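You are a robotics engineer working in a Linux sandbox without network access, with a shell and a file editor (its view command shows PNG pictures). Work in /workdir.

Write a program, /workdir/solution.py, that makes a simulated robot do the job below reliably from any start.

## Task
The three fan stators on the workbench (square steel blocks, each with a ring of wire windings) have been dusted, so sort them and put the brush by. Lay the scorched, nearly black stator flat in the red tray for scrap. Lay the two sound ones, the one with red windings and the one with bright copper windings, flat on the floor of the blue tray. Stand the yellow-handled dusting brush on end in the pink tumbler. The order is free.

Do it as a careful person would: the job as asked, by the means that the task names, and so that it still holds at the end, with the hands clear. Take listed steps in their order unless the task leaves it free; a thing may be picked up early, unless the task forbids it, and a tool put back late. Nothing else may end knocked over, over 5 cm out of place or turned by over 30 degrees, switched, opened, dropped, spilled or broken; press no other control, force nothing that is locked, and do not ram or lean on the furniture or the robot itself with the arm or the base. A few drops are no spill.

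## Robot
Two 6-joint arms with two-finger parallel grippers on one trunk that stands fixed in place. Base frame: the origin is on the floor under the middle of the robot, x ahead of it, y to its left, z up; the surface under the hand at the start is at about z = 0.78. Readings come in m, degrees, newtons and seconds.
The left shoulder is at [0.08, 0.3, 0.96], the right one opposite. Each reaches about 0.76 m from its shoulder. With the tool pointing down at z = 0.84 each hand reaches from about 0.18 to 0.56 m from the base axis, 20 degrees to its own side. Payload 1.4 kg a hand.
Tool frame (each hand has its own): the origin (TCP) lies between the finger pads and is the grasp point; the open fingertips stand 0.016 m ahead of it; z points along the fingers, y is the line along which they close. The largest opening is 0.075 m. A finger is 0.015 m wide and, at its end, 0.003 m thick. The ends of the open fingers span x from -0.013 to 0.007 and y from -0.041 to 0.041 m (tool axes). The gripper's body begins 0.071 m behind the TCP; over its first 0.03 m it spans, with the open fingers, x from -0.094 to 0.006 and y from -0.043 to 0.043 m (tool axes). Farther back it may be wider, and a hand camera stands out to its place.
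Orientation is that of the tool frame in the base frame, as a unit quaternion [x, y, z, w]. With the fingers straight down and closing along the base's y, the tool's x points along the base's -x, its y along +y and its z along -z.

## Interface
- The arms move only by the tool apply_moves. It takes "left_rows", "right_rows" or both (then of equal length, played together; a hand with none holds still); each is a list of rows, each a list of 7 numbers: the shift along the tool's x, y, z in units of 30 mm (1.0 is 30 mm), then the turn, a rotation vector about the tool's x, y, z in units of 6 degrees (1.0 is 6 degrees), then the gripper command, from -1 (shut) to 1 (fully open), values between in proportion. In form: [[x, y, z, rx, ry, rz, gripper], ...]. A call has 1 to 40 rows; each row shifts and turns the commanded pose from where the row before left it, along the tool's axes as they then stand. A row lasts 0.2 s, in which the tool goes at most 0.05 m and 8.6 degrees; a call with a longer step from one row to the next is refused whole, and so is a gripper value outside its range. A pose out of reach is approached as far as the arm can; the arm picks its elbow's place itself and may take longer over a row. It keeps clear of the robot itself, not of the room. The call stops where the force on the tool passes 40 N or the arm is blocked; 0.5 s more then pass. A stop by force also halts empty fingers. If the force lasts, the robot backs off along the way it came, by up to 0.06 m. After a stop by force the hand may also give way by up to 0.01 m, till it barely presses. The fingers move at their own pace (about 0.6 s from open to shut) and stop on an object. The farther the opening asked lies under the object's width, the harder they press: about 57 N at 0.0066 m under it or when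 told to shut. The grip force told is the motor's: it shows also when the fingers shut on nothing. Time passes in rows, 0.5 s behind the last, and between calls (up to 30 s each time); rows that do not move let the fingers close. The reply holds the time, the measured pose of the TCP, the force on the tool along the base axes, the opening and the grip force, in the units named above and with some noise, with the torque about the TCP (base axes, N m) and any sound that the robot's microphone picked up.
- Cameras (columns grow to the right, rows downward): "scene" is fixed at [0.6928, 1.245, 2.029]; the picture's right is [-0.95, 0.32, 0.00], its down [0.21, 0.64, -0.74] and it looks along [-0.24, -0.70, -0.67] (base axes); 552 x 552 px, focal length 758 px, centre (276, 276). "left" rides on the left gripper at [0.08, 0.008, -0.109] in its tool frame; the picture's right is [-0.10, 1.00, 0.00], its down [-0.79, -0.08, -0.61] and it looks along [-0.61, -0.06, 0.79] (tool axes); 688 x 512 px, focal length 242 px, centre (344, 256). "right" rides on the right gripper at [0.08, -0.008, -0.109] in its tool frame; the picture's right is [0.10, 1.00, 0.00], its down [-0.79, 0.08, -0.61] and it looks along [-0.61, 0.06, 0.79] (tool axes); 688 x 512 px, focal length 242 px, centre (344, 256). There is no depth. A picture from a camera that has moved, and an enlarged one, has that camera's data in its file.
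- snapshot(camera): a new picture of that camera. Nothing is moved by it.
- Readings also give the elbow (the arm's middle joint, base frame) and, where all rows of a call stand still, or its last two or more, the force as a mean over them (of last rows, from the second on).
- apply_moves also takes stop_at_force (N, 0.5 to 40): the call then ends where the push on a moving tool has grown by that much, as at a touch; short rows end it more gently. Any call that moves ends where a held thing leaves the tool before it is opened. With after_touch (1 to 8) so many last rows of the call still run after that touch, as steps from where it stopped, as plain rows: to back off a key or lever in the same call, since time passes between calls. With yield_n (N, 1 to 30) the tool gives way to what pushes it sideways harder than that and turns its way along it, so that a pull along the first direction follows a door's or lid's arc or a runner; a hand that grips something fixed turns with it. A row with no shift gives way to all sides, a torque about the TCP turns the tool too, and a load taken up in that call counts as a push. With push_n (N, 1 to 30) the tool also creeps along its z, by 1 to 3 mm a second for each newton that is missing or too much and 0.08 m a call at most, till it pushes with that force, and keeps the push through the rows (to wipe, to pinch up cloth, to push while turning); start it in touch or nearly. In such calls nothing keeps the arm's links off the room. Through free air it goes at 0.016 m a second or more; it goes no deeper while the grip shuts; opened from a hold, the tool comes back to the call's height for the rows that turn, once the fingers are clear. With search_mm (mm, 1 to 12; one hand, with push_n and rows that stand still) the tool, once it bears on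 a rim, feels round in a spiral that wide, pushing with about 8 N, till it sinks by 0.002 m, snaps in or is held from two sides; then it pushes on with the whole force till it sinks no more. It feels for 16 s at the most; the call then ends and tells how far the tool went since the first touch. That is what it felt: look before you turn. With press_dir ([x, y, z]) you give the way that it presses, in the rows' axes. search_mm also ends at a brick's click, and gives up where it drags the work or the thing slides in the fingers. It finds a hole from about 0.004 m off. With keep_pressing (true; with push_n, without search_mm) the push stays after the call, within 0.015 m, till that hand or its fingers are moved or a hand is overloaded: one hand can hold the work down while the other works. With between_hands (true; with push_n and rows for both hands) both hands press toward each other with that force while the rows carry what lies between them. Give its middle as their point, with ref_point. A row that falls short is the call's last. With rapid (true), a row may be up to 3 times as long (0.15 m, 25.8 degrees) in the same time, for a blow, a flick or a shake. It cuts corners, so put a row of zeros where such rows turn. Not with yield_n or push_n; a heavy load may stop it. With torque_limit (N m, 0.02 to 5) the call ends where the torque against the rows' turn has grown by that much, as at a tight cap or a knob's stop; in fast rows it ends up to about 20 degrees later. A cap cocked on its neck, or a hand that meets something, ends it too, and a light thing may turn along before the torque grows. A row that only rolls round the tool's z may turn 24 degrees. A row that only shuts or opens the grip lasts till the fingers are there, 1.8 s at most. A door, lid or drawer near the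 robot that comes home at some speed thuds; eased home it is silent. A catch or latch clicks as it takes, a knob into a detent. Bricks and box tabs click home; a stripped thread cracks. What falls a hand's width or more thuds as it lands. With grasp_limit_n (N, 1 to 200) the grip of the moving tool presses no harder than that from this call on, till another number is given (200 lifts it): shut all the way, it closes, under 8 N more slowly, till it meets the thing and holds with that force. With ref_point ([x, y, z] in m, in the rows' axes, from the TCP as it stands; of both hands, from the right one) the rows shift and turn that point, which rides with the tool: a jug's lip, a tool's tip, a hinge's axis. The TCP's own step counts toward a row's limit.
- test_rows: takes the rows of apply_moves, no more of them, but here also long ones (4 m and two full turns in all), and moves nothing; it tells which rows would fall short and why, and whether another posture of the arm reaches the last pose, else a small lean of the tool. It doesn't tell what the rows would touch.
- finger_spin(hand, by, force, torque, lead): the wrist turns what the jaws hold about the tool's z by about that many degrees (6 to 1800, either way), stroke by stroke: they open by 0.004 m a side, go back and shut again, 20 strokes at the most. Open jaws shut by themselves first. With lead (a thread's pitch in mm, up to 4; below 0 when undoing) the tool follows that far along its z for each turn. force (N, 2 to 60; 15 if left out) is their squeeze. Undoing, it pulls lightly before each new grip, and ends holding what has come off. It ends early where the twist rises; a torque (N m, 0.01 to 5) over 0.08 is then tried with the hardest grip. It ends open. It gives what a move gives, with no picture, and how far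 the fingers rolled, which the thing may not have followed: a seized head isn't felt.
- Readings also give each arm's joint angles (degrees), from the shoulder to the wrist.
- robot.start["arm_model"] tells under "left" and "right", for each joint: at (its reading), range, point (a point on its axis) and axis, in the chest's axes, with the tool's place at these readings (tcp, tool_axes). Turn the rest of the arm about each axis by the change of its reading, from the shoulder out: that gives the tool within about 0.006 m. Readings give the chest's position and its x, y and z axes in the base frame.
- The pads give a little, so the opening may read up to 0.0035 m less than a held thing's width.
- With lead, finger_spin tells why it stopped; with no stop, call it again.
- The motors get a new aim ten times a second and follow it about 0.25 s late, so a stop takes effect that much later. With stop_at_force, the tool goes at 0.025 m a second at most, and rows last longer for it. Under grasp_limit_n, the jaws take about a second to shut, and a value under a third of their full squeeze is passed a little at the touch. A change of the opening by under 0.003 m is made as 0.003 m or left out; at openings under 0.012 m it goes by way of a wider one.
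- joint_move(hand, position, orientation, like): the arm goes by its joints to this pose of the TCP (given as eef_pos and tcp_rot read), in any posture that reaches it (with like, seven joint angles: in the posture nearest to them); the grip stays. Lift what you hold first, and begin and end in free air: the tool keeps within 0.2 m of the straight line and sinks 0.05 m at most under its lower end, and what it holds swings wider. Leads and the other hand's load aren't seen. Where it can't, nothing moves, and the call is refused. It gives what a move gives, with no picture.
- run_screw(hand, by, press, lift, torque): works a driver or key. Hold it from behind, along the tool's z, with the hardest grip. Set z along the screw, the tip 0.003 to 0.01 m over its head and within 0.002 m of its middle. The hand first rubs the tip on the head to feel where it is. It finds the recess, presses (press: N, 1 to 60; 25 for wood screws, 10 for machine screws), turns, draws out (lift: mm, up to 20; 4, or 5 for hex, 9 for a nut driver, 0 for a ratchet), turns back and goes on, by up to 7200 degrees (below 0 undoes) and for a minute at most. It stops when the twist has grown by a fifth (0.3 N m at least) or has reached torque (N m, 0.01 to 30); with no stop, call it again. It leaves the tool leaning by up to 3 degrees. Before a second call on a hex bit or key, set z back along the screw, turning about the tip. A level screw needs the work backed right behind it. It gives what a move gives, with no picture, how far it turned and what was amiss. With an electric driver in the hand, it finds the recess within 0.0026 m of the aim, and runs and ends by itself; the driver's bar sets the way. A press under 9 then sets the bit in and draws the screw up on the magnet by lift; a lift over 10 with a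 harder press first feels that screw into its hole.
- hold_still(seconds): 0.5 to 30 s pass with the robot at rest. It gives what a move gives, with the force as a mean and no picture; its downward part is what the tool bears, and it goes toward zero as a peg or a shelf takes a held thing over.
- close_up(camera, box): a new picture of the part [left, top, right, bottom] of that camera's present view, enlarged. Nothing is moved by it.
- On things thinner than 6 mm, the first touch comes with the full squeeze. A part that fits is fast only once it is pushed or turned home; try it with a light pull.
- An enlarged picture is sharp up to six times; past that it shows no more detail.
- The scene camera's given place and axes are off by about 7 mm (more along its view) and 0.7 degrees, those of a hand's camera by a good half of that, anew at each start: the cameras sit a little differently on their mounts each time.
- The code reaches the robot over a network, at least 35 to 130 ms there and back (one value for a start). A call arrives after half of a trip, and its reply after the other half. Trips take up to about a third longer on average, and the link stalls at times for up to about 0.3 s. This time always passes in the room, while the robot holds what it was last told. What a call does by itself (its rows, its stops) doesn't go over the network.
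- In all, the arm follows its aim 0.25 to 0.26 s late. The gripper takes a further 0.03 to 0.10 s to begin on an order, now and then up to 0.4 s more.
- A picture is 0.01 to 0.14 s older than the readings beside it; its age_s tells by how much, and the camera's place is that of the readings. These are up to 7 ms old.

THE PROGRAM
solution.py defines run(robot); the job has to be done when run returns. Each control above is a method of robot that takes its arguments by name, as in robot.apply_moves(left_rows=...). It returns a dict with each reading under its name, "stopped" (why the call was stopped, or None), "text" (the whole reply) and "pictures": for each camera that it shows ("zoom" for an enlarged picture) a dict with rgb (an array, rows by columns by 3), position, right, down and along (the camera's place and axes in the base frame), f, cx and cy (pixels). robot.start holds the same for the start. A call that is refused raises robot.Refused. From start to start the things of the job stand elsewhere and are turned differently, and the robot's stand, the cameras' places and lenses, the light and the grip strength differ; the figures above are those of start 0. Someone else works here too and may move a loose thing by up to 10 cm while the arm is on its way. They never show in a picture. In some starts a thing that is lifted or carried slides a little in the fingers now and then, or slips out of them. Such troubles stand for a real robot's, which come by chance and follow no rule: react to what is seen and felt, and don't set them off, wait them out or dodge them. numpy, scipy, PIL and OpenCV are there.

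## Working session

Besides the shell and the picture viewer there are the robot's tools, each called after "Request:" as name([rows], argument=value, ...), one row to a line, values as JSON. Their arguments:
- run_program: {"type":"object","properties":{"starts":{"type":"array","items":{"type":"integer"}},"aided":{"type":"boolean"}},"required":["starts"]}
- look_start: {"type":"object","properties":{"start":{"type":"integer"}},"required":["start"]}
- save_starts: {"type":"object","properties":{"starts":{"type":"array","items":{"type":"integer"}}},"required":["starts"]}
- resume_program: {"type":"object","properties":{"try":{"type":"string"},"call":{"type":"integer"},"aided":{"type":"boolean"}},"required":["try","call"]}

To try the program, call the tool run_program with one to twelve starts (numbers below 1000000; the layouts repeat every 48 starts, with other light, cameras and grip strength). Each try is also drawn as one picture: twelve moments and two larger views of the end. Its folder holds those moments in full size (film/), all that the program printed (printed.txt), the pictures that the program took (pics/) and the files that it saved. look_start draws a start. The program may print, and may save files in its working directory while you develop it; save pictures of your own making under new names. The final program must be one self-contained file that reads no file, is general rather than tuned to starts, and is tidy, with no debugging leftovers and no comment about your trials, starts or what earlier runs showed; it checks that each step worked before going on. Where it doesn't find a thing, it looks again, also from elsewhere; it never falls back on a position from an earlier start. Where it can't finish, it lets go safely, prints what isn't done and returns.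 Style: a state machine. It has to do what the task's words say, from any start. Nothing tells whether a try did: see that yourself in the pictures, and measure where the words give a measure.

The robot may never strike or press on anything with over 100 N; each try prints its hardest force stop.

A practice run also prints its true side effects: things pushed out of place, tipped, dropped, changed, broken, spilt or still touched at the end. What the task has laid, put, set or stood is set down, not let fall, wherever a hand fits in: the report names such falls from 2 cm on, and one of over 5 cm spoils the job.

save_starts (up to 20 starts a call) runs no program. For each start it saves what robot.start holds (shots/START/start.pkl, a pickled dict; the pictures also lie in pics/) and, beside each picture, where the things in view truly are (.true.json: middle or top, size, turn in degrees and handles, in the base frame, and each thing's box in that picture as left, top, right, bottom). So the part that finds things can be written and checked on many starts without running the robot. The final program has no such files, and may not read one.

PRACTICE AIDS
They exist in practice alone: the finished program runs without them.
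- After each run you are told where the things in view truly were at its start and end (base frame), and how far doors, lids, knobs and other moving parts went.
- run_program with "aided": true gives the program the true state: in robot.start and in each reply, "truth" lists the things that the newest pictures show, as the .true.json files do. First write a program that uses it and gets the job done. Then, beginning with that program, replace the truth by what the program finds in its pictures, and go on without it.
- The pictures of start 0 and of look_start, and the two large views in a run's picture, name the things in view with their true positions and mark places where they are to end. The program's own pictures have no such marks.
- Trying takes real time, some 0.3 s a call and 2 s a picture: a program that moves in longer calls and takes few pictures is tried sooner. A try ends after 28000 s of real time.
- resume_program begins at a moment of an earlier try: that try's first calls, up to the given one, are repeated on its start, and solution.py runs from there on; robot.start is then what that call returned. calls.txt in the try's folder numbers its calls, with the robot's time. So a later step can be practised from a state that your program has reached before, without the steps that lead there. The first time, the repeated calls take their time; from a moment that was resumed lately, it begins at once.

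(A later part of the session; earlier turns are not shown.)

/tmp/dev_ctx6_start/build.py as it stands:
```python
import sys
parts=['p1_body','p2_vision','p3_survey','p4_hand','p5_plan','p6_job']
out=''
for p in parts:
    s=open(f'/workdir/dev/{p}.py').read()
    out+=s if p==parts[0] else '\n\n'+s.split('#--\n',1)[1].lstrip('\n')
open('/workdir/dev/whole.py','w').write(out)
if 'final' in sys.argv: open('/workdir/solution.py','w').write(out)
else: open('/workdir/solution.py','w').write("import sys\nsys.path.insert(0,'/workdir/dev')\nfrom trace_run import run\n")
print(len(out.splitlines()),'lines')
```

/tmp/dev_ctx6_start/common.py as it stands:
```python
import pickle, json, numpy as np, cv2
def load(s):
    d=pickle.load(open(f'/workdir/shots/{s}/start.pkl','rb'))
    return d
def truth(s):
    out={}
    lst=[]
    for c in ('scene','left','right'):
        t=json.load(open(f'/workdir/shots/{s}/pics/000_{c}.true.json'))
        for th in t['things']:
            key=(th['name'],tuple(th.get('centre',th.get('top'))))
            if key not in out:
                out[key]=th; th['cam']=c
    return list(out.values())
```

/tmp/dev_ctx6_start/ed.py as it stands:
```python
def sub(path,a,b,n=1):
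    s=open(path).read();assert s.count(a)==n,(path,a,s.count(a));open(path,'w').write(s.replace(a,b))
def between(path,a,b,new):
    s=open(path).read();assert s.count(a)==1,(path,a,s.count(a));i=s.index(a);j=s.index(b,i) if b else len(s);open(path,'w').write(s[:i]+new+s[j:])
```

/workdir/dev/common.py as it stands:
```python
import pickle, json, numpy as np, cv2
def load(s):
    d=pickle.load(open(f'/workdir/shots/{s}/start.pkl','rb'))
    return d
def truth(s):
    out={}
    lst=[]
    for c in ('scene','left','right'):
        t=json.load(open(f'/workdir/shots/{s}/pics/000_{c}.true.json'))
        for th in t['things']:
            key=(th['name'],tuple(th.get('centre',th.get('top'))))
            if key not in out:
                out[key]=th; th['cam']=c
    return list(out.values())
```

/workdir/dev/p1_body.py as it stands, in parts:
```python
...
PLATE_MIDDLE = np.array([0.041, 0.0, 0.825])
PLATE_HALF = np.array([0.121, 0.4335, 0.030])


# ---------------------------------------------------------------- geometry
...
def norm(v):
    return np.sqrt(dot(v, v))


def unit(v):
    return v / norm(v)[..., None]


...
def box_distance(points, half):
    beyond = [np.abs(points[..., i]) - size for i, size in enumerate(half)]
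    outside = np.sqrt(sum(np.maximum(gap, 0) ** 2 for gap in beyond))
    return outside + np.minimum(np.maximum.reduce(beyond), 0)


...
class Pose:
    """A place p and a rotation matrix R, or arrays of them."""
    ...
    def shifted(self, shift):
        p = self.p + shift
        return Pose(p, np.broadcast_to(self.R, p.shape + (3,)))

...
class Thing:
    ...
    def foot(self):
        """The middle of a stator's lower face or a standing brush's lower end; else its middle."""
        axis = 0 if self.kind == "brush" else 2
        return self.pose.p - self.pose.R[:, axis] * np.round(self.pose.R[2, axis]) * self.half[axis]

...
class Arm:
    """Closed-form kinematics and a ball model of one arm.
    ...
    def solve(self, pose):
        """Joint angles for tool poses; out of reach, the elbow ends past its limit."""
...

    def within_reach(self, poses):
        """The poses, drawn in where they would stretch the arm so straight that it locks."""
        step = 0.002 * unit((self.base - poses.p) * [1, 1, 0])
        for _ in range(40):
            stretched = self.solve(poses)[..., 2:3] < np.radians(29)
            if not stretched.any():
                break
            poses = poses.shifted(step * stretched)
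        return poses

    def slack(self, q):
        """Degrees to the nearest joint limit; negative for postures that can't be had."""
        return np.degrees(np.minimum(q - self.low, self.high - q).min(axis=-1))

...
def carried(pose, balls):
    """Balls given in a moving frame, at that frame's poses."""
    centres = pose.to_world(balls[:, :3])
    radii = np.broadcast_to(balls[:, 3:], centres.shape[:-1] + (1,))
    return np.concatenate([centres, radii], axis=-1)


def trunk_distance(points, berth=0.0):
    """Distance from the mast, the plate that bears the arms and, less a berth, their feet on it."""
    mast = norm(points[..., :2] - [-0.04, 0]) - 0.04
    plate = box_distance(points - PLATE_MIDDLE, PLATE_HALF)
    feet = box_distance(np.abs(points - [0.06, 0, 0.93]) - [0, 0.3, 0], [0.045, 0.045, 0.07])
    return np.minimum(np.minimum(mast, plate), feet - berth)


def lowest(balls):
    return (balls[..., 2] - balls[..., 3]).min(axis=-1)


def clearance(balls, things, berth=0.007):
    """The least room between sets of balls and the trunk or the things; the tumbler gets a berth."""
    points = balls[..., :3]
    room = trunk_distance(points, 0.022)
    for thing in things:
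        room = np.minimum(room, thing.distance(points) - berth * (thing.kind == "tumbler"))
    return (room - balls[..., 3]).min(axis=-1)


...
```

Request:
run_program(starts=[256,250,259,211,230,201,2018,2035,261,262,263,264], aided=true)

```text
start 256: the program ran to its end; ended at 229 s after 185 calls; force stops 0; side effects: none; picture: runs/034_start256/film.png
truly, at the start (base frame, m): scorched fan stator middle [0.312, 0.146, 0.802], turned -172.0 degrees; red tray top [0.408, 0.35, 0.783], turned 11.0 degrees; red fan stator middle [0.565, -0.037, 0.799], turned 26.0 degrees; blue tray top [0.398, -0.263, 0.783], turned 177.0 degrees; copper fan stator middle [0.393, -0.009, 0.804], turned 43.0 degrees; yellow dusting brush middle [0.287, 0.004, 0.785], turned -109.0 degrees; pink tumbler middle [0.435, 0.168, 0.829], turned 136.0 degrees; red tray middle [0.408, 0.35, 0.805], turned 11.0 degrees; blue tray middle [0.398, -0.263, 0.794], turned 177.0 degrees; fan rotor middle [0.567, 0.301, 0.796], turned -70.0 degrees; fan regulator board middle [0.58, -0.325, 0.788], turned -86.0 degrees; stator bolt middle [0.563, 0.497, 0.783], turned 20.0 degrees; stator bolt middle [0.599, 0.525, 0.783], turned -15.0 degrees; fan capacitor middle [0.55, 0.59, 0.787], turned -30.0 degrees; lead of the bench iron middle [0.725, -0.399, 0.786]; hank of burnt wire middle [0.745, -0.175, 0.786], turned -80.0 degrees
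truly, at the end (base frame, m): scorched fan stator middle [0.409, 0.351, 0.805], turned -169.0 degrees; red tray top [0.408, 0.35, 0.783], turned 11.0 degrees; red fan stator middle [0.359, -0.261, 0.802], turned -1.0 degrees; blue tray top [0.398, -0.263, 0.783], turned 177.0 degrees; copper fan stator middle [0.433, -0.267, 0.806], turned -93.0 degrees; yellow dusting brush middle [0.426, 0.164, 0.859], turned -144.0 degrees; pink tumbler middle [0.439, 0.165, 0.829], turned 137.0 degrees; red tray middle [0.408, 0.35, 0.805], turned 11.0 degrees
truly, parts that move: bench scale tare button slides from 0 (shut) to 2 (open) mm: -0 at the start, -0 to -0 on the way, -0 at the end; test key slides from 0 (shut) to 2 (open) mm: -0 at the start, -0 to -0 on the way, -0 at the end; tester power key slides from 0 (shut) to 2 (open) mm: -0 at the start, -0 to -0 on the way, -0 at the end
All done.
calls 185 t 224.1 real 199 tries {'scorched stator': 1, 'copper stator': 1, 'red stator': 1, 'brush': 1}

start 250: the program ran to its end; ended at 39 s after 37 calls; force stops 0; side effects: none; picture: runs/034_start250/film.png
truly, at the start (base frame, m): scorched fan stator middle [0.228, -0.199, 0.802], turned 53.0 degrees; red tray top [0.43, -0.136, 0.783], turned -140.0 degrees; red fan stator middle [0.243, -0.425, 0.799], turned -28.0 degrees; blue tray top [0.002, -0.497, 0.783], turned 30.0 degrees; copper fan stator middle [0.385, -0.425, 0.804], turned 93.0 degrees; yellow dusting brush middle [0.201, -0.283, 0.785], turned -41.0 degrees; pink tumbler middle [0.353, -0.268, 0.829], turned -166.0 degrees; red tray middle [0.43, -0.136, 0.805], turned -140.0 degrees; blue tray middle [0.002, -0.497, 0.794], turned 30.0 degrees; hank of copper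 wire middle [0.403, -0.608, 0.786], turned -125.0 degrees; fan rotor middle [0.578, -0.223, 0.796], turned -115.0 degrees; fan regulator board middle [0.145, -0.675, 0.788], turned -131.0 degrees; test key middle [0.537, -0.568, 0.832], slid to -0.0 (shut 0.0, open 0.002); stator bolt middle [0.613, -0.118, 0.783], turned -175.0 degrees; tester power key middle [0.573, -0.604, 0.832], slid to -0.0 (shut 0.0, open 0.002)
truly, at the end (base frame, m): scorched fan stator middle [0.228, -0.199, 0.802], turned 53.0 degrees; red tray top [0.43, -0.136, 0.783], turned -140.0 degrees; red fan stator middle [0.243, -0.425, 0.799], turned -28.0 degrees; blue tray top [0.002, -0.497, 0.783], turned 30.0 degrees; copper fan stator middle [0.385, -0.425, 0.804], turned 93.0 degrees; yellow dusting brush middle [0.201, -0.283, 0.785], turned -41.0 degrees; pink tumbler middle [0.353, -0.268, 0.829], turned -166.0 degrees; red tray middle [0.43, -0.136, 0.805], turned -140.0 degrees; blue tray middle [0.002, -0.497, 0.794], turned 30.0 degrees; hank of copper wire middle [0.403, -0.608, 0.786], turned -125.0 degrees; fan rotor middle [0.578, -0.223, 0.796], turned -115.0 degrees; fan regulator board middle [0.145, -0.675, 0.788], turned -131.0 degrees; test key middle [0.537, -0.568, 0.832], slid to -0.0 (shut 0.0, open 0.002); stator bolt middle [0.613, -0.118, 0.783], turned -175.0 degrees; tester power key middle [0.573, -0.604, 0.832], slid to -0.0 (shut 0.0, open 0.002)
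truly, parts that move: test key slides from 0 (shut) to 2 (open) mm: -0 at the start, -0 to -0 on the way, -0 at the end; tester power key slides from 0 (shut) to 2 (open) mm: -0 at the start, -0 to -0 on the way, -0 at the end
Stopped in START: Stopped('out of reach')
Stopped in SURVEY: Stopped('out of reach')
Stopped in SURVEY: Stopped('out of reach')
Stopped in SURVEY: Stopped('out of reach')
Stopped in SURVEY: Stopped('out of reach')
Stopped in SURVEY: Stopped('out of reach')
Stopped in SURVEY: Stopped('out of reach')
Stopped in SURVEY: Stopped('out of reach')
Stopped in SURVEY: Stopped('out of reach')
Stopped in SURVEY: Stopped('out of reach')
Stopped in SURVEY: Stopped('out of reach')
Stopped in SURVEY: Stopped('out of reach')
Stopped in SURVEY: Stopped('out of reach')
Stopped in SURVEY: Stopped('out of reach')
Stopped in SURVEY: Stopped('out of reach')
Stopped in SURVEY: Stopped('out of reach')
Not done: the scorched stator is not in the red tray; the red stator is not in the blue tray; the copper stator is not in the blue tray; the brush is not in the tumbler
calls 37 t 39.4 real 23 tries {}

start 259: the program ran to its end; ended at 202 s after 190 calls; force stops 0; side effects: none; picture: runs/034_start259/film.png
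truly, at the start (base frame, m): scorched fan stator middle [0.308, -0.042, 0.802], turned 76.0 degrees; red tray top [0.397, 0.293, 0.783], turned -24.0 degrees; red fan stator middle [0.561, -0.225, 0.799], turned 95.0 degrees; blue tray top [0.305, -0.415, 0.783], turned 92.0 degrees; copper fan stator middle [0.472, -0.134, 0.804], turned -87.0 degrees; yellow dusting brush middle [0.401, -0.113, 0.785], turned -85.0 degrees; pink tumbler middle [0.479, 0.132, 0.829], turned 171.0 degrees; red tray middle [0.397, 0.293, 0.805], turned -24.0 degrees; stator bolt middle [0.517, 0.3, 0.783], turned -130.0 degrees; blue tray middle [0.305, -0.415, 0.794], turned 92.0 degrees; fan rotor middle [0.567, 0.201, 0.796], turned -70.0 degrees; stator bolt middle [0.563, 0.397, 0.783], turned 20.0 degrees; stator bolt middle [0.585, 0.333, 0.783], turned -60.0 degrees; fan regulator board middle [0.58, -0.425, 0.788], turned -86.0 degrees; fan capacitor middle [0.55, 0.49, 0.787], turned -30.0 degrees; hank of copper wire middle [0.715, -0.195, 0.786], turned -80.0 degrees
truly, at the end (base frame, m): scorched fan stator middle [0.393, 0.293, 0.805], turned 155.0 degrees; red tray top [0.397, 0.293, 0.783], turned -24.0 degrees; red fan stator middle [0.303, -0.463, 0.802], turned 5.0 degrees; copper fan stator middle [0.301, -0.373, 0.806], turned -177.0 degrees; yellow dusting brush middle [0.463, 0.124, 0.862], turned -157.0 degrees; pink tumbler middle [0.479, 0.132, 0.829], turned 171.0 degrees; blue tray middle [0.305, -0.415, 0.794], turned 92.0 degrees; red tray middle [0.397, 0.293, 0.805], turned -24.0 degrees
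truly, parts that move: bench scale tare button slides from 0 (shut) to 2 (open) mm: -0 at the start, -0 to -0 on the way, -0 at the end; test key slides from 0 (shut) to 2 (open) mm: -0 at the start, -0 to -0 on the way, -0 at the end; tester power key slides from 0 (shut) to 2 (open) mm: -0 at the start, -0 to -0 on the way, -0 at the end
All done.
calls 190 t 197.7 real 203 tries {'scorched stator': 1, 'red stator': 1, 'copper stator': 1, 'brush': 1}

start 211: the program ran to its end; ended at 211 s after 197 calls; force stops 0; side effects: none; picture: runs/034_start211/film.png
truly, at the start (base frame, m): scorched fan stator middle [0.308, -0.042, 0.802], turned 76.0 degrees; red tray top [0.397, 0.293, 0.783], turned -24.0 degrees; red fan stator middle [0.561, -0.225, 0.799], turned 95.0 degrees; blue tray top [0.305, -0.415, 0.783], turned 92.0 degrees; copper fan stator middle [0.472, -0.134, 0.804], turned -87.0 degrees; yellow dusting brush middle [0.401, -0.113, 0.785], turned -85.0 degrees; pink tumbler middle [0.479, 0.132, 0.829], turned 171.0 degrees; red tray middle [0.397, 0.293, 0.805], turned -24.0 degrees; blue tray middle [0.305, -0.415, 0.794], turned 92.0 degrees; fan rotor middle [0.567, 0.201, 0.796], turned -70.0 degrees; stator bolt middle [0.563, 0.397, 0.783], turned 20.0 degrees; stator bolt middle [0.585, 0.333, 0.783], turned -60.0 degrees; fan regulator board middle [0.58, -0.425, 0.788], turned -86.0 degrees; fan capacitor middle [0.55, 0.49, 0.787], turned -30.0 degrees; hank of copper wire middle [0.715, -0.195, 0.786], turned -80.0 degrees; hank of burnt wire middle [0.745, -0.275, 0.786], turned -80.0 degrees
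truly, at the end (base frame, m): scorched fan stator middle [0.393, 0.293, 0.805], turned 156.0 degrees; red tray top [0.397, 0.293, 0.783], turned -24.0 degrees; red fan stator middle [0.302, -0.371, 0.802], turned 2.0 degrees; blue tray top [0.305, -0.415, 0.783], turned 92.0 degrees; copper fan stator middle [0.313, -0.457, 0.806], turned -176.0 degrees; yellow dusting brush middle [0.473, 0.114, 0.862], turned -110.0 degrees; pink tumbler middle [0.479, 0.132, 0.829], turned 171.0 degrees; blue tray middle [0.305, -0.415, 0.794], turned 92.0 degrees; red tray middle [0.397, 0.293, 0.805], turned -24.0 degrees
truly, parts that move: bench scale tare button slides from 0 (shut) to 2 (open) mm: -0 at the start, -0 to -0 on the way, -0 at the end; test key slides from 0 (shut) to 2 (open) mm: -0 at the start, -0 to -0 on the way, -0 at the end; tester power key slides from 0 (shut) to 2 (open) mm: -0 at the start, -0 to -0 on the way, -0 at the end
All done.
calls 197 t 207.5 real 207 tries {'scorched stator': 1, 'red stator': 2, 'copper stator': 1, 'brush': 1}

start 230: the program ran to its end; ended at 249 s after 228 calls; force stops 0; side effects: none; picture: runs/034_start230/film.png
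truly, at the start (base frame, m): scorched fan stator middle [0.424, 0.045, 0.802], turned 115.0 degrees; red tray top [0.393, 0.238, 0.783], turned 43.0 degrees; red fan stator middle [0.593, -0.212, 0.799], turned 102.0 degrees; blue tray top [0.385, -0.272, 0.783], turned -131.0 degrees; copper fan stator middle [0.562, -0.091, 0.804], turned -20.0 degrees; yellow dusting brush middle [0.36, -0.085, 0.785], turned 175.0 degrees; pink tumbler middle [0.648, 0.043, 0.829], turned 130.0 degrees; blue tray middle [0.385, -0.272, 0.794], turned -131.0 degrees; red tray middle [0.393, 0.238, 0.805], turned 43.0 degrees; stator bolt middle [0.567, 0.3, 0.783], turned -130.0 degrees; fan rotor middle [0.617, 0.201, 0.796], turned -70.0 degrees; stator bolt middle [0.613, 0.397, 0.783], turned 20.0 degrees; stator bolt middle [0.635, 0.333, 0.783], turned -60.0 degrees; fan regulator board middle [0.63, -0.425, 0.788], turned -86.0 degrees; fan capacitor middle [0.6, 0.49, 0.787], turned -30.0 degrees; stator bolt middle [0.649, 0.425, 0.783], turned -15.0 degrees
truly, at the end (base frame, m): scorched fan stator middle [0.401, 0.245, 0.805], turned 133.0 degrees; red tray top [0.393, 0.238, 0.783], turned 43.0 degrees; red fan stator middle [0.413, -0.243, 0.802], turned 138.0 degrees; blue tray top [0.385, -0.272, 0.783], turned -131.0 degrees; copper fan stator middle [0.353, -0.305, 0.806], turned -42.0 degrees; yellow dusting brush middle [0.635, 0.032, 0.862], turned -142.0 degrees; pink tumbler middle [0.65, 0.044, 0.829], turned 130.0 degrees
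truly, parts that move: test key slides from 0 (shut) to 2 (open) mm: -0 at the start, -0 to -0 on the way, -0 at the end; bench scale tare button slides from 0 (shut) to 2 (open) mm: -0 at the start, -0 to -0 on the way, -0 at the end; tester power key slides from 0 (shut) to 2 (open) mm: -0 at the start, -0 to -0 on the way, -0 at the end
All done.
calls 228 t 245.2 real 242 tries {'scorched stator': 1, 'red stator': 1, 'copper stator': 2, 'brush': 2}

start 201: the program ran to its end; ended at 208 s after 180 calls; force stops 0; side effects: none; picture: runs/034_start201/film.png
truly, at the start (base frame, m): scorched fan stator middle [0.394, 0.042, 0.802], turned 46.0 degrees; red tray top [0.344, 0.361, 0.783], turned 102.0 degrees; red fan stator middle [0.56, -0.118, 0.799], turned -171.0 degrees; blue tray top [0.329, -0.341, 0.783], turned 92.0 degrees; copper fan stator middle [0.532, -0.029, 0.804], turned -111.0 degrees; yellow dusting brush middle [0.311, -0.057, 0.785], turned -5.0 degrees; pink tumbler middle [0.571, 0.101, 0.829], turned 48.0 degrees; red tray middle [0.344, 0.361, 0.805], turned 102.0 degrees; blue tray middle [0.329, -0.341, 0.794], turned 92.0 degrees; stator bolt middle [0.517, 0.35, 0.783], turned -130.0 degrees; fan rotor middle [0.567, 0.251, 0.796], turned -70.0 degrees; fan regulator board middle [0.58, -0.375, 0.788], turned -86.0 degrees; stator bolt middle [0.585, 0.383, 0.783], turned -60.0 degrees; stator bolt middle [0.563, 0.447, 0.783], turned 20.0 degrees; stator bolt middle [0.599, 0.475, 0.783], turned -15.0 degrees; fan capacitor middle [0.55, 0.54, 0.787], turned -30.0 degrees
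truly, at the end (base frame, m): scorched fan stator middle [0.346, 0.366, 0.805], turned 102.0 degrees; red tray top [0.344, 0.361, 0.783], turned 102.0 degrees; red fan stator middle [0.328, -0.301, 0.802], turned 92.0 degrees; blue tray top [0.329, -0.341, 0.783], turned 92.0 degrees; copper fan stator middle [0.332, -0.385, 0.806], turned 93.0 degrees; yellow dusting brush middle [0.553, 0.096, 0.862], turned -162.0 degrees; pink tumbler middle [0.572, 0.101, 0.829], turned 48.0 degrees; red tray middle [0.344, 0.361, 0.805], turned 102.0 degrees; blue tray middle [0.329, -0.341, 0.794], turned 92.0 degrees
truly, parts that move: bench scale tare button slides from 0 (shut) to 2 (open) mm: -0 at the start, -0 to -0 on the way, -0 at the end; test key slides from 0 (shut) to 2 (open) mm: -0 at the start, -0 to -0 on the way, -0 at the end; tester power key slides from 0 (shut) to 2 (open) mm: -0 at the start, -0 to -0 on the way, -0 at the end
All done.
calls 180 t 204.8 real 192 tries {'scorched stator': 1, 'copper stator': 1, 'red stator': 1, 'brush': 1}

start 2018: the program ran to its end; ended at 224 s after 192 calls; force stops 0; side effects: none; picture: runs/034_start2018/film.png
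truly, at the start (base frame, m): scorched fan stator middle [0.348, -0.047, 0.802], turned -64.0 degrees; red tray top [0.387, 0.26, 0.783], turned 34.0 degrees; red fan stator middle [0.627, -0.253, 0.799], turned 136.0 degrees; blue tray top [0.385, -0.352, 0.783], turned 170.0 degrees; copper fan stator middle [0.614, -0.136, 0.804], turned 113.0 degrees; yellow dusting brush middle [0.386, -0.167, 0.785], turned 10.0 degrees; pink tumbler middle [0.491, -0.035, 0.829], turned -114.0 degrees; red tray middle [0.387, 0.26, 0.805], turned 34.0 degrees; blue tray middle [0.385, -0.352, 0.794], turned 170.0 degrees; stator bolt middle [0.567, 0.3, 0.783], turned -130.0 degrees; fan rotor middle [0.617, 0.201, 0.796], turned -70.0 degrees; stator bolt middle [0.635, 0.333, 0.783], turned -60.0 degrees; fan regulator board middle [0.63, -0.425, 0.788], turned -86.0 degrees; hank of copper wire middle [0.765, -0.195, 0.786], turned -80.0 degrees; hank of burnt wire middle [0.795, -0.275, 0.786], turned -80.0 degrees; lead of the bench iron middle [0.775, -0.499, 0.786]
truly, at the end (base frame, m): scorched fan stator middle [0.382, 0.261, 0.805], turned 34.0 degrees; red tray top [0.387, 0.26, 0.783], turned 33.0 degrees; red fan stator middle [0.417, -0.359, 0.802], turned 80.0 degrees; blue tray top [0.385, -0.352, 0.783], turned 170.0 degrees; copper fan stator middle [0.34, -0.341, 0.806], turned 80.0 degrees; yellow dusting brush middle [0.489, -0.022, 0.858], turned 76.0 degrees; pink tumbler middle [0.491, -0.035, 0.829], turned -114.0 degrees; blue tray middle [0.385, -0.352, 0.794], turned 170.0 degrees
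truly, parts that move: bench scale tare button slides from 0 (shut) to 2 (open) mm: -0 at the start, -0 to -0 on the way, -0 at the end; test key slides from 0 (shut) to 2 (open) mm: -0 at the start, -0 to -0 on the way, -0 at the end; tester power key slides from 0 (shut) to 2 (open) mm: -0 at the start, -0 to -0 on the way, -0 at the end
All done.
calls 192 t 218.9 real 209 tries {'scorched stator': 1, 'red stator': 1, 'copper stator': 1, 'brush': 1}

start 2035: the program ran to its end; ended at 230 s after 211 calls; force stops 0; side effects: none; picture: runs/034_start2035/film.png
truly, at the start (base frame, m): scorched fan stator middle [0.308, -0.042, 0.802], turned 76.0 degrees; red tray top [0.397, 0.293, 0.783], turned -24.0 degrees; red fan stator middle [0.561, -0.225, 0.799], turned 95.0 degrees; blue tray top [0.305, -0.415, 0.783], turned 92.0 degrees; copper fan stator middle [0.472, -0.134, 0.804], turned -87.0 degrees; yellow dusting brush middle [0.401, -0.113, 0.785], turned -85.0 degrees; pink tumbler middle [0.479, 0.132, 0.829], turned 171.0 degrees; red tray middle [0.397, 0.293, 0.805], turned -24.0 degrees; blue tray middle [0.305, -0.415, 0.794], turned 92.0 degrees; fan rotor middle [0.567, 0.201, 0.796], turned -70.0 degrees; stator bolt middle [0.585, 0.333, 0.783], turned -60.0 degrees; stator bolt middle [0.563, 0.397, 0.783], turned 20.0 degrees; fan regulator board middle [0.58, -0.425, 0.788], turned -86.0 degrees; stator bolt middle [0.599, 0.425, 0.783], turned -15.0 degrees; fan capacitor middle [0.55, 0.49, 0.787], turned -30.0 degrees; hank of copper wire middle [0.715, -0.195, 0.786], turned -80.0 degrees
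truly, at the end (base frame, m): scorched fan stator middle [0.396, 0.294, 0.805], turned 156.0 degrees; red tray top [0.397, 0.293, 0.783], turned -24.0 degrees; red fan stator middle [0.307, -0.451, 0.802], turned 3.0 degrees; blue tray top [0.305, -0.415, 0.783], turned 92.0 degrees; copper fan stator middle [0.305, -0.375, 0.806], turned -177.0 degrees; yellow dusting brush middle [0.479, 0.113, 0.862], turned -91.0 degrees; pink tumbler middle [0.479, 0.132, 0.829], turned 171.0 degrees; blue tray middle [0.305, -0.415, 0.794], turned 92.0 degrees; red tray middle [0.397, 0.293, 0.805], turned -24.0 degrees
truly, parts that move: bench scale tare button slides from 0 (shut) to 2 (open) mm: -0 at the start, -0 to -0 on the way, -0 at the end; test key slides from 0 (shut) to 2 (open) mm: -0 at the start, -0 to -0 on the way, -0 at the end; tester power key slides from 0 (shut) to 2 (open) mm: -0 at the start, -0 to -0 on the way, -0 at the end
Stopped in LIFT: Stopped('stopped in row 8 (right hand): the held thing left the tool; the commanded pose is now the measured one')
All done.
calls 211 t 226.3 real 217 tries {'scorched stator': 1, 'red stator': 1, 'copper stator': 2, 'brush': 1}

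start 261: the program ran to its end; ended at 212 s after 188 calls; force stops 0; side effects: none; picture: runs/034_start261/film.png
truly, at the start (base frame, m): scorched fan stator middle [0.387, 0.037, 0.802], turned 167.0 degrees; red tray top [0.492, 0.34, 0.783], turned 123.0 degrees; red fan stator middle [0.627, -0.197, 0.799], turned 57.0 degrees; blue tray top [0.405, -0.362, 0.783], turned 93.0 degrees; copper fan stator middle [0.623, -0.087, 0.804], turned 17.0 degrees; yellow dusting brush middle [0.462, -0.064, 0.785], turned 8.0 degrees; pink tumbler middle [0.603, 0.045, 0.829], turned -136.0 degrees; blue tray middle [0.405, -0.362, 0.794], turned 93.0 degrees; red tray middle [0.492, 0.34, 0.805], turned 123.0 degrees; stator bolt middle [0.617, 0.35, 0.783], turned -130.0 degrees; fan rotor middle [0.667, 0.251, 0.796], turned -70.0 degrees; fan regulator board middle [0.68, -0.375, 0.788], turned -86.0 degrees; stator bolt middle [0.685, 0.383, 0.783], turned -60.0 degrees; stator bolt middle [0.663, 0.447, 0.783], turned 20.0 degrees; fan capacitor middle [0.65, 0.54, 0.787], turned -30.0 degrees
truly, at the end (base frame, m): scorched fan stator middle [0.495, 0.342, 0.805], turned -102.0 degrees; red tray top [0.492, 0.34, 0.783], turned 123.0 degrees; red fan stator middle [0.404, -0.32, 0.802], turned 4.0 degrees; blue tray top [0.405, -0.362, 0.783], turned 93.0 degrees; copper fan stator middle [0.403, -0.398, 0.806], turned -86.0 degrees; yellow dusting brush middle [0.614, 0.053, 0.858], turned 52.0 degrees; pink tumbler middle [0.604, 0.046, 0.829], turned -136.0 degrees; blue tray middle [0.405, -0.362, 0.794], turned 93.0 degrees; red tray middle [0.492, 0.34, 0.805], turned 123.0 degrees
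truly, parts that move: test key slides from 0 (shut) to 2 (open) mm: -0 at the start, -0 to -0 on the way, -0 at the end; tester power key slides from 0 (shut) to 2 (open) mm: -0 at the start, -0 to -0 on the way, -0 at the end; bench scale tare button slides from 0 (shut) to 2 (open) mm: -0 at the start, -0 to -0 on the way, -0 at the end; station power key slides from 0 (shut) to 2 (open) mm: -0 at the start, -0 to -0 on the way, -0 at the end
All done.
calls 188 t 209.4 real 198 tries {'scorched stator': 2, 'copper stator': 1, 'red stator': 1, 'brush': 1}

start 262: the program ran to its end; ended at 280 s after 272 calls; force stops 0; side effects: none; picture: runs/034_start262/film.png
truly, at the start (base frame, m): scorched fan stator middle [0.323, 0.032, 0.802], turned 109.0 degrees; red tray top [0.395, 0.219, 0.783], turned 12.0 degrees; red fan stator middle [0.531, -0.207, 0.799], turned 9.0 degrees; blue tray top [0.341, -0.294, 0.783], turned 88.0 degrees; copper fan stator middle [0.533, -0.02, 0.804], turned 179.0 degrees; yellow dusting brush middle [0.324, -0.114, 0.785], turned 139.0 degrees; pink tumbler middle [0.588, 0.082, 0.829], turned -142.0 degrees; blue tray middle [0.341, -0.294, 0.794], turned 88.0 degrees; red tray middle [0.395, 0.219, 0.805], turned 12.0 degrees; stator bolt middle [0.517, 0.35, 0.783], turned -130.0 degrees; fan rotor middle [0.567, 0.251, 0.796], turned -70.0 degrees; fan regulator board middle [0.58, -0.375, 0.788], turned -86.0 degrees; stator bolt middle [0.585, 0.383, 0.783], turned -60.0 degrees; fan capacitor middle [0.55, 0.54, 0.787], turned -30.0 degrees; hank of copper wire middle [0.715, -0.145, 0.786], turned -80.0 degrees; hank of burnt wire middle [0.745, -0.225, 0.786], turned -80.0 degrees
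truly, at the end (base frame, m): scorched fan stator middle [0.397, 0.221, 0.805], turned 103.0 degrees; red tray top [0.395, 0.219, 0.783], turned 12.0 degrees; red fan stator middle [0.342, -0.256, 0.802], turned 87.0 degrees; blue tray top [0.341, -0.294, 0.783], turned 88.0 degrees; copper fan stator middle [0.34, -0.332, 0.806], turned 89.0 degrees; yellow dusting brush middle [0.575, 0.07, 0.862], turned -139.0 degrees; pink tumbler middle [0.588, 0.082, 0.829], turned -142.0 degrees; blue tray middle [0.341, -0.294, 0.794], turned 88.0 degrees
truly, parts that move: bench scale tare button slides from 0 (shut) to 2 (open) mm: -0 at the start, -0 to -0 on the way, -0 at the end; test key slides from 0 (shut) to 2 (open) mm: -0 at the start, -0 to -0 on the way, -0 at the end; tester power key slides from 0 (shut) to 2 (open) mm: -0 at the start, -0 to -0 on the way, -0 at the end; bottom right small parts cabinet drawer slides from 0 (shut) to 125 (open) mm: 0 at the start, 0 to 0 on the way, 0 at the end
All done.
calls 272 t 279.6 real 287 tries {'scorched stator': 1, 'red stator': 1, 'copper stator': 1, 'brush': 1}

start 263: the program ran to its end; ended at 290 s after 238 calls; force stops 0; side effects: none; picture: runs/034_start263/film.png
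truly, at the start (base frame, m): scorched fan stator middle [0.464, 0.141, 0.802], turned 148.0 degrees; red tray top [0.474, 0.342, 0.783], turned -122.0 degrees; red fan stator middle [0.588, -0.132, 0.799], turned -69.0 degrees; blue tray top [0.435, -0.209, 0.783], turned -88.0 degrees; copper fan stator middle [0.678, -0.04, 0.804], turned -85.0 degrees; yellow dusting brush middle [0.506, 0.005, 0.785], turned -41.0 degrees; pink tumbler middle [0.657, 0.081, 0.829], turned 65.0 degrees; red tray middle [0.474, 0.342, 0.805], turned -122.0 degrees; blue tray middle [0.435, -0.209, 0.794], turned -88.0 degrees; stator bolt middle [0.617, 0.4, 0.783], turned -130.0 degrees; fan rotor middle [0.667, 0.301, 0.796], turned -70.0 degrees; fan regulator board middle [0.68, -0.325, 0.788], turned -86.0 degrees; fan capacitor middle [0.65, 0.59, 0.787], turned -30.0 degrees; lead of the bench iron middle [0.825, -0.399, 0.786]
truly, at the end (base frame, m): scorched fan stator middle [0.471, 0.337, 0.805], turned 149.0 degrees; red tray top [0.474, 0.342, 0.783], turned -122.0 degrees; red fan stator middle [0.434, -0.172, 0.802], turned 1.0 degrees; blue tray top [0.435, -0.209, 0.783], turned -88.0 degrees; copper fan stator middle [0.436, -0.25, 0.806], turned 3.0 degrees; yellow dusting brush middle [0.642, 0.085, 0.862], turned 155.0 degrees; pink tumbler middle [0.659, 0.08, 0.829], turned 65.0 degrees
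truly, parts that move: test key slides from 0 (shut) to 2 (open) mm: -0 at the start, -0 to -0 on the way, -0 at the end; tester power key slides from 0 (shut) to 2 (open) mm: -0 at the start, -0 to -0 on the way, -0 at the end; bench scale tare button slides from 0 (shut) to 2 (open) mm: -0 at the start, -0 to -0 on the way, -0 at the end
All done.
calls 238 t 285.9 real 245 tries {'scorched stator': 1, 'red stator': 1, 'brush': 2, 'copper stator': 2}

start 264: the program ran to its end; ended at 255 s after 244 calls; force stops 0; side effects: none; picture: runs/034_start264/film.png
truly, at the start (base frame, m): scorched fan stator middle [0.385, 0.017, 0.802], turned 35.0 degrees; red tray top [0.434, 0.288, 0.783], turned 134.0 degrees; red fan stator middle [0.604, -0.117, 0.799], turned -107.0 degrees; blue tray top [0.432, -0.303, 0.783], turned 131.0 degrees; copper fan stator middle [0.611, -0.027, 0.804], turned -90.0 degrees; yellow dusting brush middle [0.378, -0.06, 0.785], turned 0.0 degrees; pink tumbler middle [0.643, 0.08, 0.829], turned 26.0 degrees; red tray middle [0.434, 0.288, 0.805], turned 134.0 degrees; blue tray middle [0.432, -0.303, 0.794], turned 131.0 degrees; stator bolt middle [0.567, 0.35, 0.783], turned -130.0 degrees; fan rotor middle [0.617, 0.251, 0.796], turned -70.0 degrees; fan regulator board middle [0.63, -0.375, 0.788], turned -86.0 degrees; stator bolt middle [0.635, 0.383, 0.783], turned -60.0 degrees; fan capacitor middle [0.6, 0.54, 0.787], turned -30.0 degrees; hank of copper wire middle [0.765, -0.145, 0.786], turned -80.0 degrees; hank of burnt wire middle [0.795, -0.225, 0.786], turned -80.0 degrees
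truly, at the end (base frame, m): scorched fan stator middle [0.44, 0.289, 0.805], turned 43.0 degrees; red fan stator middle [0.406, -0.273, 0.802], turned 132.0 degrees; blue tray top [0.432, -0.303, 0.783], turned 131.0 degrees; copper fan stator middle [0.464, -0.337, 0.806], turned -139.0 degrees; yellow dusting brush middle [0.636, 0.069, 0.858], turned -140.0 degrees; pink tumbler middle [0.643, 0.08, 0.829], turned 26.0 degrees; blue tray middle [0.432, -0.303, 0.794], turned 131.0 degrees; red tray middle [0.434, 0.288, 0.805], turned 133.0 degrees
truly, parts that move: test key slides from 0 (shut) to 2 (open) mm: -0 at the start, -0 to -0 on the way, -0 at the end; tester power key slides from 0 (shut) to 2 (open) mm: -0 at the start, -0 to -0 on the way, -0 at the end; bottom right small parts cabinet drawer slides from 0 (shut) to 125 (open) mm: 0 at the start, 0 to 0 on the way, 0 at the end; bench scale tare button slides from 0 (shut) to 2 (open) mm: -0 at the start, -0 to -0 on the way, -0 at the end
All done.
calls 244 t 248.5 real 270 tries {'scorched stator': 1, 'brush': 1, 'red stator': 1, 'copper stator': 1}
```

```bash
cd /workdir/dev; head -30 /workdir/runs/034_start250/trace.txt; ls /workdir/runs/034_start250 /workdir/runs/034_start250/film; python3 - <<'E'
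import pickle,numpy as np
F=pickle.load(open('/workdir/runs/034_start250/forces.pkl','rb'))
for f in F[:14]: print(f[0],f[1],np.round(f[2]),np.round(f[3]))
from common import *
d=load(250);print(d['pictures']['scene']['position'],d['left_eef_pos'],d['right_eef_pos'],d['left_joint angles'],d['right_joint angles'])
E
```

```text
  0   0.0 START
  5  13.1 RECOVER
  6  13.9 SURVEY
  7  14.7 RECOVER
  8  15.5 SURVEY
  9  16.4 RECOVER
 10  17.2 SURVEY
 11  18.1 RECOVER
 12  18.9 SURVEY
 13  19.7 RECOVER
 14  20.5 SURVEY
 15  21.4 RECOVER
 16  22.2 SURVEY
 17  23.0 RECOVER
 18  23.8 SURVEY
 19  24.7 RECOVER
 20  25.5 SURVEY
 21  26.3 RECOVER
 22  27.1 SURVEY
 23  28.0 RECOVER
 24  28.7 SURVEY
 25  29.6 RECOVER
 26  30.4 SURVEY
 27  31.2 RECOVER
 28  32.0 SURVEY
 29  32.9 RECOVER
 30  33.7 SURVEY
 31  34.6 RECOVER
 32  35.4 SURVEY
 33  36.2 RECOVER
/workdir/runs/034_start250:
calls.txt
film
film.png
fits.pkl
forces.pkl
pics
printed.txt
solution.py
trace.txt

/workdir/runs/034_start250/film:
00_0s.png
01_10s.png
02_10s.png
03_15s.png
04_21s.png
05_21s.png
06_26s.png
07_26s.png
08_32s.png
09_38s.png
10_38s.png
11_39s.png
1 start [ 0.  0. -2.] [ -0. -51.   0. 163.  27.  90. -16.]
2 start [ 0. -2. -3.] [-60. -18.   0. 100.  54.  97.  -5.]
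3 start [2. 3. 4.] [-69. -15.   0. 104.  65.  90.  -0.]
4 start [-1.  1. -1.] [  1. -52.   0. 164.  29.  91. -16.]
5 start [-1. -1. -3.] [  1. -52.   0. 164.  29.  91. -17.]
6 recover [-1. -1. -2.] [  0. -52.   0. 164.  29.  91. -17.]
7 survey [-1. -1. -2.] [  0. -52.   0. 164.  29.  91. -17.]
8 recover [-1. -1. -2.] [  1. -52.   0. 164.  29.  91. -17.]
9 survey [-1. -1. -1.] [  1. -52.   0. 164.  29.  91. -17.]
10 recover [-1. -2. -2.] [  1. -52.   0. 164.  29.  91. -17.]
11 survey [-1. -0. -2.] [  1. -52.   0. 164.  29.  91. -17.]
12 recover [-1. -1. -2.] [  1. -52.   0. 164.  29.  91. -17.]
13 survey [-1.  0. -2.] [  1. -52.   0. 164.  29.  91. -17.]
14 recover [-1.  0. -2.] [  1. -52.   0. 164.  29.  91. -17.]
[ 1.2605 -0.0076  1.77  ] [0.2486, 0.3127, 0.8788] [0.2406, -0.3137, 0.8733] [-0.3, -51.2, 0.0, 163.4, 27.1, 89.8, -16.4] [0.5, -51.8, 0.0, 164.0, 28.8, 91.0, -16.3]
```

View /workdir/runs/034_start250/film.png

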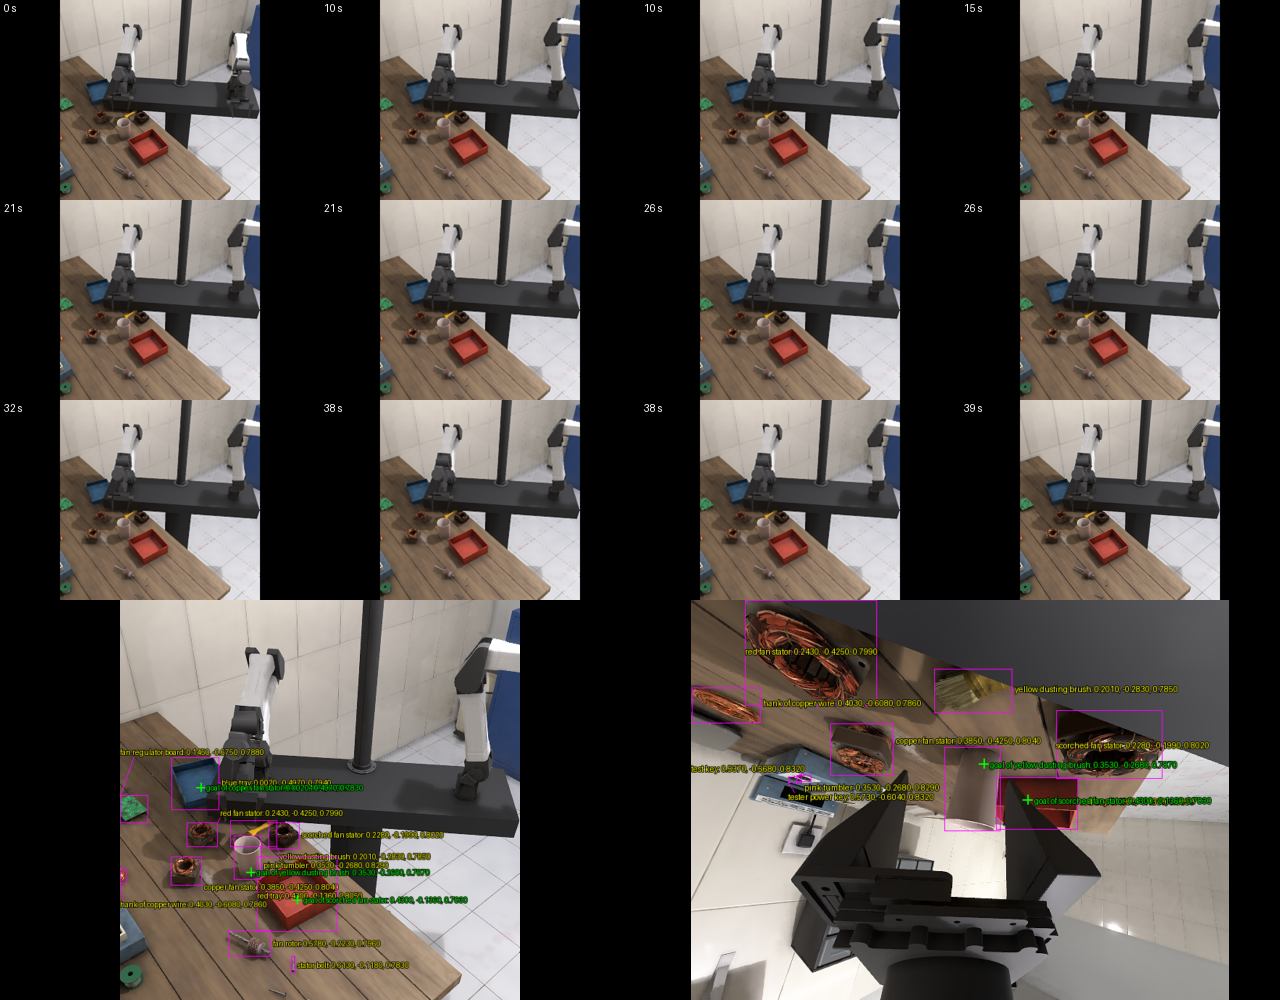

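```bash
cd /workdir/dev; python3 - <<'E'
from ed import *
between('p1_body.py','def trunk_distance(points, berth=0.0):','def lowest','''def feet_distance(points):
    """Distance from the posts on which the arms stand."""
    return box_distance(np.abs(points - [0.06, 0, 0.93]) - [0, 0.3, 0], [0.045, 0.045, 0.07])


def trunk_distance(points):
    """Distance from the mast, the plate that bears the arms and their feet on it."""
    mast = norm(points[..., :2] - [-0.04, 0]) - 0.04
    plate = box_distance(points - PLATE_MIDDLE, PLATE_HALF)
    return np.minimum(np.minimum(mast, plate), feet_distance(points))


''')
sub('p1_body.py','room = trunk_distance(points, 0.022)\n','room = np.minimum(trunk_distance(points), feet_distance(points) - FEET_BERTH)\n')
sub('p1_body.py','''PLATE_HALF = np.array([0.121, 0.4335, 0.030])
''','''PLATE_HALF = np.array([0.121, 0.4335, 0.030])
FEET_BERTH = 0.022  # the robot lets its hands come no nearer to the arms' feet
''')
between('p1_body.py','    def within_reach(self, poses):','    def slack','''    def within_reach(self, poses):
        """The poses, drawn in where the arm would lock straight, out where the camera meets its foot."""
        step = 0.002 * unit((poses.p - self.base) * [1, 1, 0])
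        for _ in range(40):
            camera = carried(poses, self.PALM[-1:])
            cramped = feet_distance(camera[..., :3]) < camera[..., 3] + FEET_BERTH
            stretched = self.solve(poses)[..., 2:3] < np.radians(29)
            if not (cramped | stretched).any():
                break
            poses = poses.shifted(step * cramped - step * stretched)
        return poses

''')
E
python3 build.py; python3 - <<'E'
import sys;sys.path.insert(0,'/workdir/dev')
import whole as W,numpy as np
from common import *
from scipy.spatial.transform import Rotation
for s in range(48):
    d=load(s);o=[]
    for n,sd in(('left',1),('right',-1)):
        a=W.Arm(sd);P=W.Pose(np.array(d[n+'_eef_pos']),Rotation.from_quat(d[n+'_tcp_rot']).as_matrix())
        Q=P.shifted(0.09*W.UP)[None];R=a.within_reach(Q)
        if np.abs(R.p-Q.p).max()>0 or np.degrees(a.solve(P)[2])>140: o.append((n,np.round(P.p,3),np.round(R.p-Q.p,3),np.degrees(a.solve(P)).round()))
    if o: print(s,o)
E
python3 brief.py '034*' | cut -c1-330
```

```text
1878 lines
10 [('left', array([0.248, 0.313, 0.879]), array([[0.04 , 0.003, 0.   ]]), array([  1., -51., 163.,  27.,  -0.,  17.])), ('right', array([ 0.241, -0.314,  0.873]), array([[ 0.048, -0.004,  0.   ]]), array([  0., -52., 164.,  29.,  -1., -16.]))]
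== 034_start201

14 scorched l 0.5 0  to red | g617 30fit:red0.25 32fit:scorched0.0 sF[2,-5,-3] t-3/-6 REL[-2,6,1]
52 copper r 1.8 35  to blue | g62 sT[2,-3,2] t2/-6 REL[-2,3,1]
96 red r 0.6 25  to blue | g601 sT[0,-5,1] t1/-6 REL[0,5,0]
134 brush r 0.4 -10 [39,0,12]  to tumbler | t2/-14 g251 sT[8,-6,-6] t-15/-29 REL[-5,8,-9]
== 034_start2018
 14found7s:tumtu[-10,-6],redtr[-8,-16],redst[-11,-2],copst[-12,-4]
14 scorched l 0.5 0  to red | g62 sT[-5,-17,-5] sT[-4,-16,-3] t-3/-6 REL[3,17,1] 61found7s:tumtu[-10,-6],redtr[-8,-16],scost[-8,-16],copst[-12,-4],redst[-11,-2]
61 red r 1.7 40  to blue | g6 sT[-3,-2,-4] t-4/-6 REL[-2,0,2] 101found7s:tumtu[-10,-6],redtr[-8,-16],scost[-8,-15],copst[-12,-3]
101 copper r 1.9 35  to blue | g62 sT[-1,-3,-3] t-4/-6 REL[-1,4,1] 141found7s:tumtu[-10,-6],redtr[-8,-16],scost[-8,-15]
141 brush r 0.5 -5 [37,0,11]  to tumbler | t0/-12 g25 sT[-6,-11,-5] t-14/-24 REL[7,12,-8] 192found7s:tumtu[-10,-6],redtr[-8,-16],scost[-8,-15]
== 034_start2035

13 scorched l 0.5 0  to red | g617 sT[-2,-1,0] t1/-6 REL[1,2,1]
56 red r 1.0 20  to blue | g601 sT[-6,-3,-1] t1/-6 REL[6,4,1]
97 copper r 0.8 5  to blue | g619 108<STOP stopped in row 8 (right hand): the held thing left the tool; the > 108REC
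118 copper r 1.6 5  to blue | g619 sT[-5,0,-2] sT[-4,1,-2] t-1/-6 REL[6,0,1]
164 brush r 0.4 -10 [39,0,12]  to tumbler | t2/-8 g25 sT[-2,-4,-6] t-15/-24 REL[6,6,-8]
== 034_start211

15 scorched l 0.5 0  to red | g618 sT[3,3,-4] t-5/-6 REL[-4,-3,1]
53 red r 1.0 20  to blue | 57sightF:red 57REC
67 copper r 1.2 5  to blue | g618 sT[-2,2,3] sT[-3,1,4] t4/-6 REL[7,-2,1]
114 red r 1.9 35  to blue | g599 sT[-1,-1,-3] t-3/-6 REL[-2,3,0]
150 brush r 0.4 -10 [39,0,12]  to tumbler | t2/-10 g252 sT[2,3,-5] t-13/-25 REL[2,-2,-9] 197found7s:brubr[-8,20]tilt68
== 034_start230

13 scorched l 0.5 5  to red | g621 34fit:scorched0.31 sT[-1,1,0] t1/-6 REL[3,1,1]
53 red r 1.3 30  to blue | g602 sT[3,0,-1] t1/-6 REL[0,-1,1]
94 copper r 1.0 35  to blue | 97fit:copper0.15 97sightF:copper 97REC
108 copper r 1.6 25  to blue | g618 sT[1,1,0] t2/-6 REL[-4,-1,2]
144 brush r 1.9 0 [36,0,11]  to None | t5/-8 g251 159fit:brush0.42 sF[3,-8,-4] t-1/-12 REL[-1,9,4]
178 brush r 0.4 -10 [39,0,12]  to tumbler | t5/-12 g251 sT[7,3,-3] t-12/-27 REL[-2,-2,-9]
== 034_start250
 5REC 7REC 9REC 11REC 13REC 15REC 17REC 19REC 21REC 23REC 25REC 27REC 29REC 31REC 33REC 35GIV
== 034_start256

15 scorched l 0.5 0  to red | g619 33fit:scorched0.4 sT[-3,3,1] t1/-6 REL[3,-1,1]
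52 copper r 1.2 0  to blue | g619 sT[4,1,-3] t-2/-6 REL[-5,-3,1]
93 red r 1.7 35  to blue | g6 110load[3,0,-1][1,-10,0]gap0.06 sT[2,0,-1] 115load[3,0,-1][1,-10,0]gap0.06 sT[-2,2,-3] t-1/-6 REL[0,-3,2]
137 brush l 0.4 -5 [37,0,11]  to tumbler | t1/-12 g251 sT[6,4,-2] t-11/-18 REL[-2,-5,-9]
== 034_start259

13 scorched l 0.5 0  to red | g62 33fit:scorched0.0 sF[3,1,-3] t-2/-6 REL[-3,-1,1]
53 red r 1.0 20  to blue | g601 sT[4,4,5] sT[4,3,4] t4/-12 REL[-3,-5,2]
100 copper r 0.2 5  to blue | g62 sT[2,-2,2] t3/-6 REL[-1,3,2]
143 brush r 0.4 -10 [39,0,12]  to tumbler | t3/-9 g251 sT[1,-2,-3] t-12/-24 REL[1,1,-9]
== 034_start261

13 scorched l 0.5 5  to red | 17fit:scorched0.08 17sightF:scorched 17REC
27 scorched l 1.4 20  to red | g62 48fit:scorched0.0 sF[-1,-2,1] t1/-6 REL[2,3,1]
68 copper r 2.2 40  to blue | g62 sT[1,-5,0] t-2/-6 REL[-3,6,0]
104 red r 2.5 45  to blue | g601 124fit:red0.0 sF[-2,-4,0] t-1/-6 REL[1,3,1]
143 brush r 2.9 15 [32,0,12]  to tumbler | t-1/-16 g251 sT[2,0,0] t-8/-13 REL[-2,-1,-8] 188found7s:brubr[-3,13]tilt69
== 034_start262

16 scorched l 0.5 0  to red | g619 33fit:scorched0.0 sF[1,6,-3] t-3/-6 REL[1,-5,1]
56 red r 1.0 15  to blue | g599 76fit:red0.36 sT[0,4,-4] t-2/-6 REL[-3,-4,2]
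98 copper r 1.7 40  to blue | g619 116fit:copper0.13 sF[0,3,-3] t-3/-6 REL[-1,-1,1]
139 brush r 0.4 -10 [39,0,12]  to tumbler | t0/-11 g251 sT[5,9,-11] 161REC 162CAR sT[6,11,-8] 174REC 175CAR 181load[-5,0,12][0,-1,0]gap0.0247 sT[8,10,1] 185REC 186CAR 187load[-5,0,12][0,-1,0]gap0.0247 192load[-5,0,12][0,-2,0]gap0.0247 sT[7,9,0] 201fit:tumbler0.49 t-9/-20 REL[-5,-11,-9] 222found6s: 271found5l:blutr[-53,3],copst[3
== 034_start263

13 scorched l 0.5 0  to red | g622 35fit:scorched0.0 sF[3,6,-2] t-2/-6 REL[-5,-4,1]
53 red r 1.3 30  to blue | g6 sT[-2,-1,-5] t-5/-6 REL[-1,-2,1]
92 brush l 2.5 30 [28,0,12]  to None | t0/-16 g247 111fit:brush0.39 sF[1,-2,-2] t1/-12 REL[1,2,3]
130 brush l 0.4 -10 [39,0,12]  to tumbler | t5/-12 g252 sT[3,-3,-3] t-12/-27 REL[-1,1,-9] 178found7s:brubr[24,15]tilt64
178 copper r 5.5 55 [-15,0,24] DRAG [-72,-19] to None | g t0/-16 202found7s:brubr[22,15]tilt64
202 copper r 2.2 40 [-16,0,4]  to blue | g619 sT[0,-3,-2] t-1/-6 REL[-1,0,1] 238found7s:brubr[20,15]tilt64
== 034_start264

14 scorched l 0.5 0  to red | g617 32fit:scorched0.24 sF[-1,-2,0] t-1/-6 REL[5,2,1]
51 brush r 0.7 0 [36,0,11]  to tumbler | t1/-12 g252 sT[0,0,0] t-9/-18 REL[4,-2,-8]
133 red r 3.8 50  to blue | g599 sT[2,-3,0] t-3/-12 REL[-3,1,0]
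194 copper r 2.6 45 [-16,0,4]  to blue | g619 sT[-1,0,3] t1/-6 REL[1,-1,1]
```

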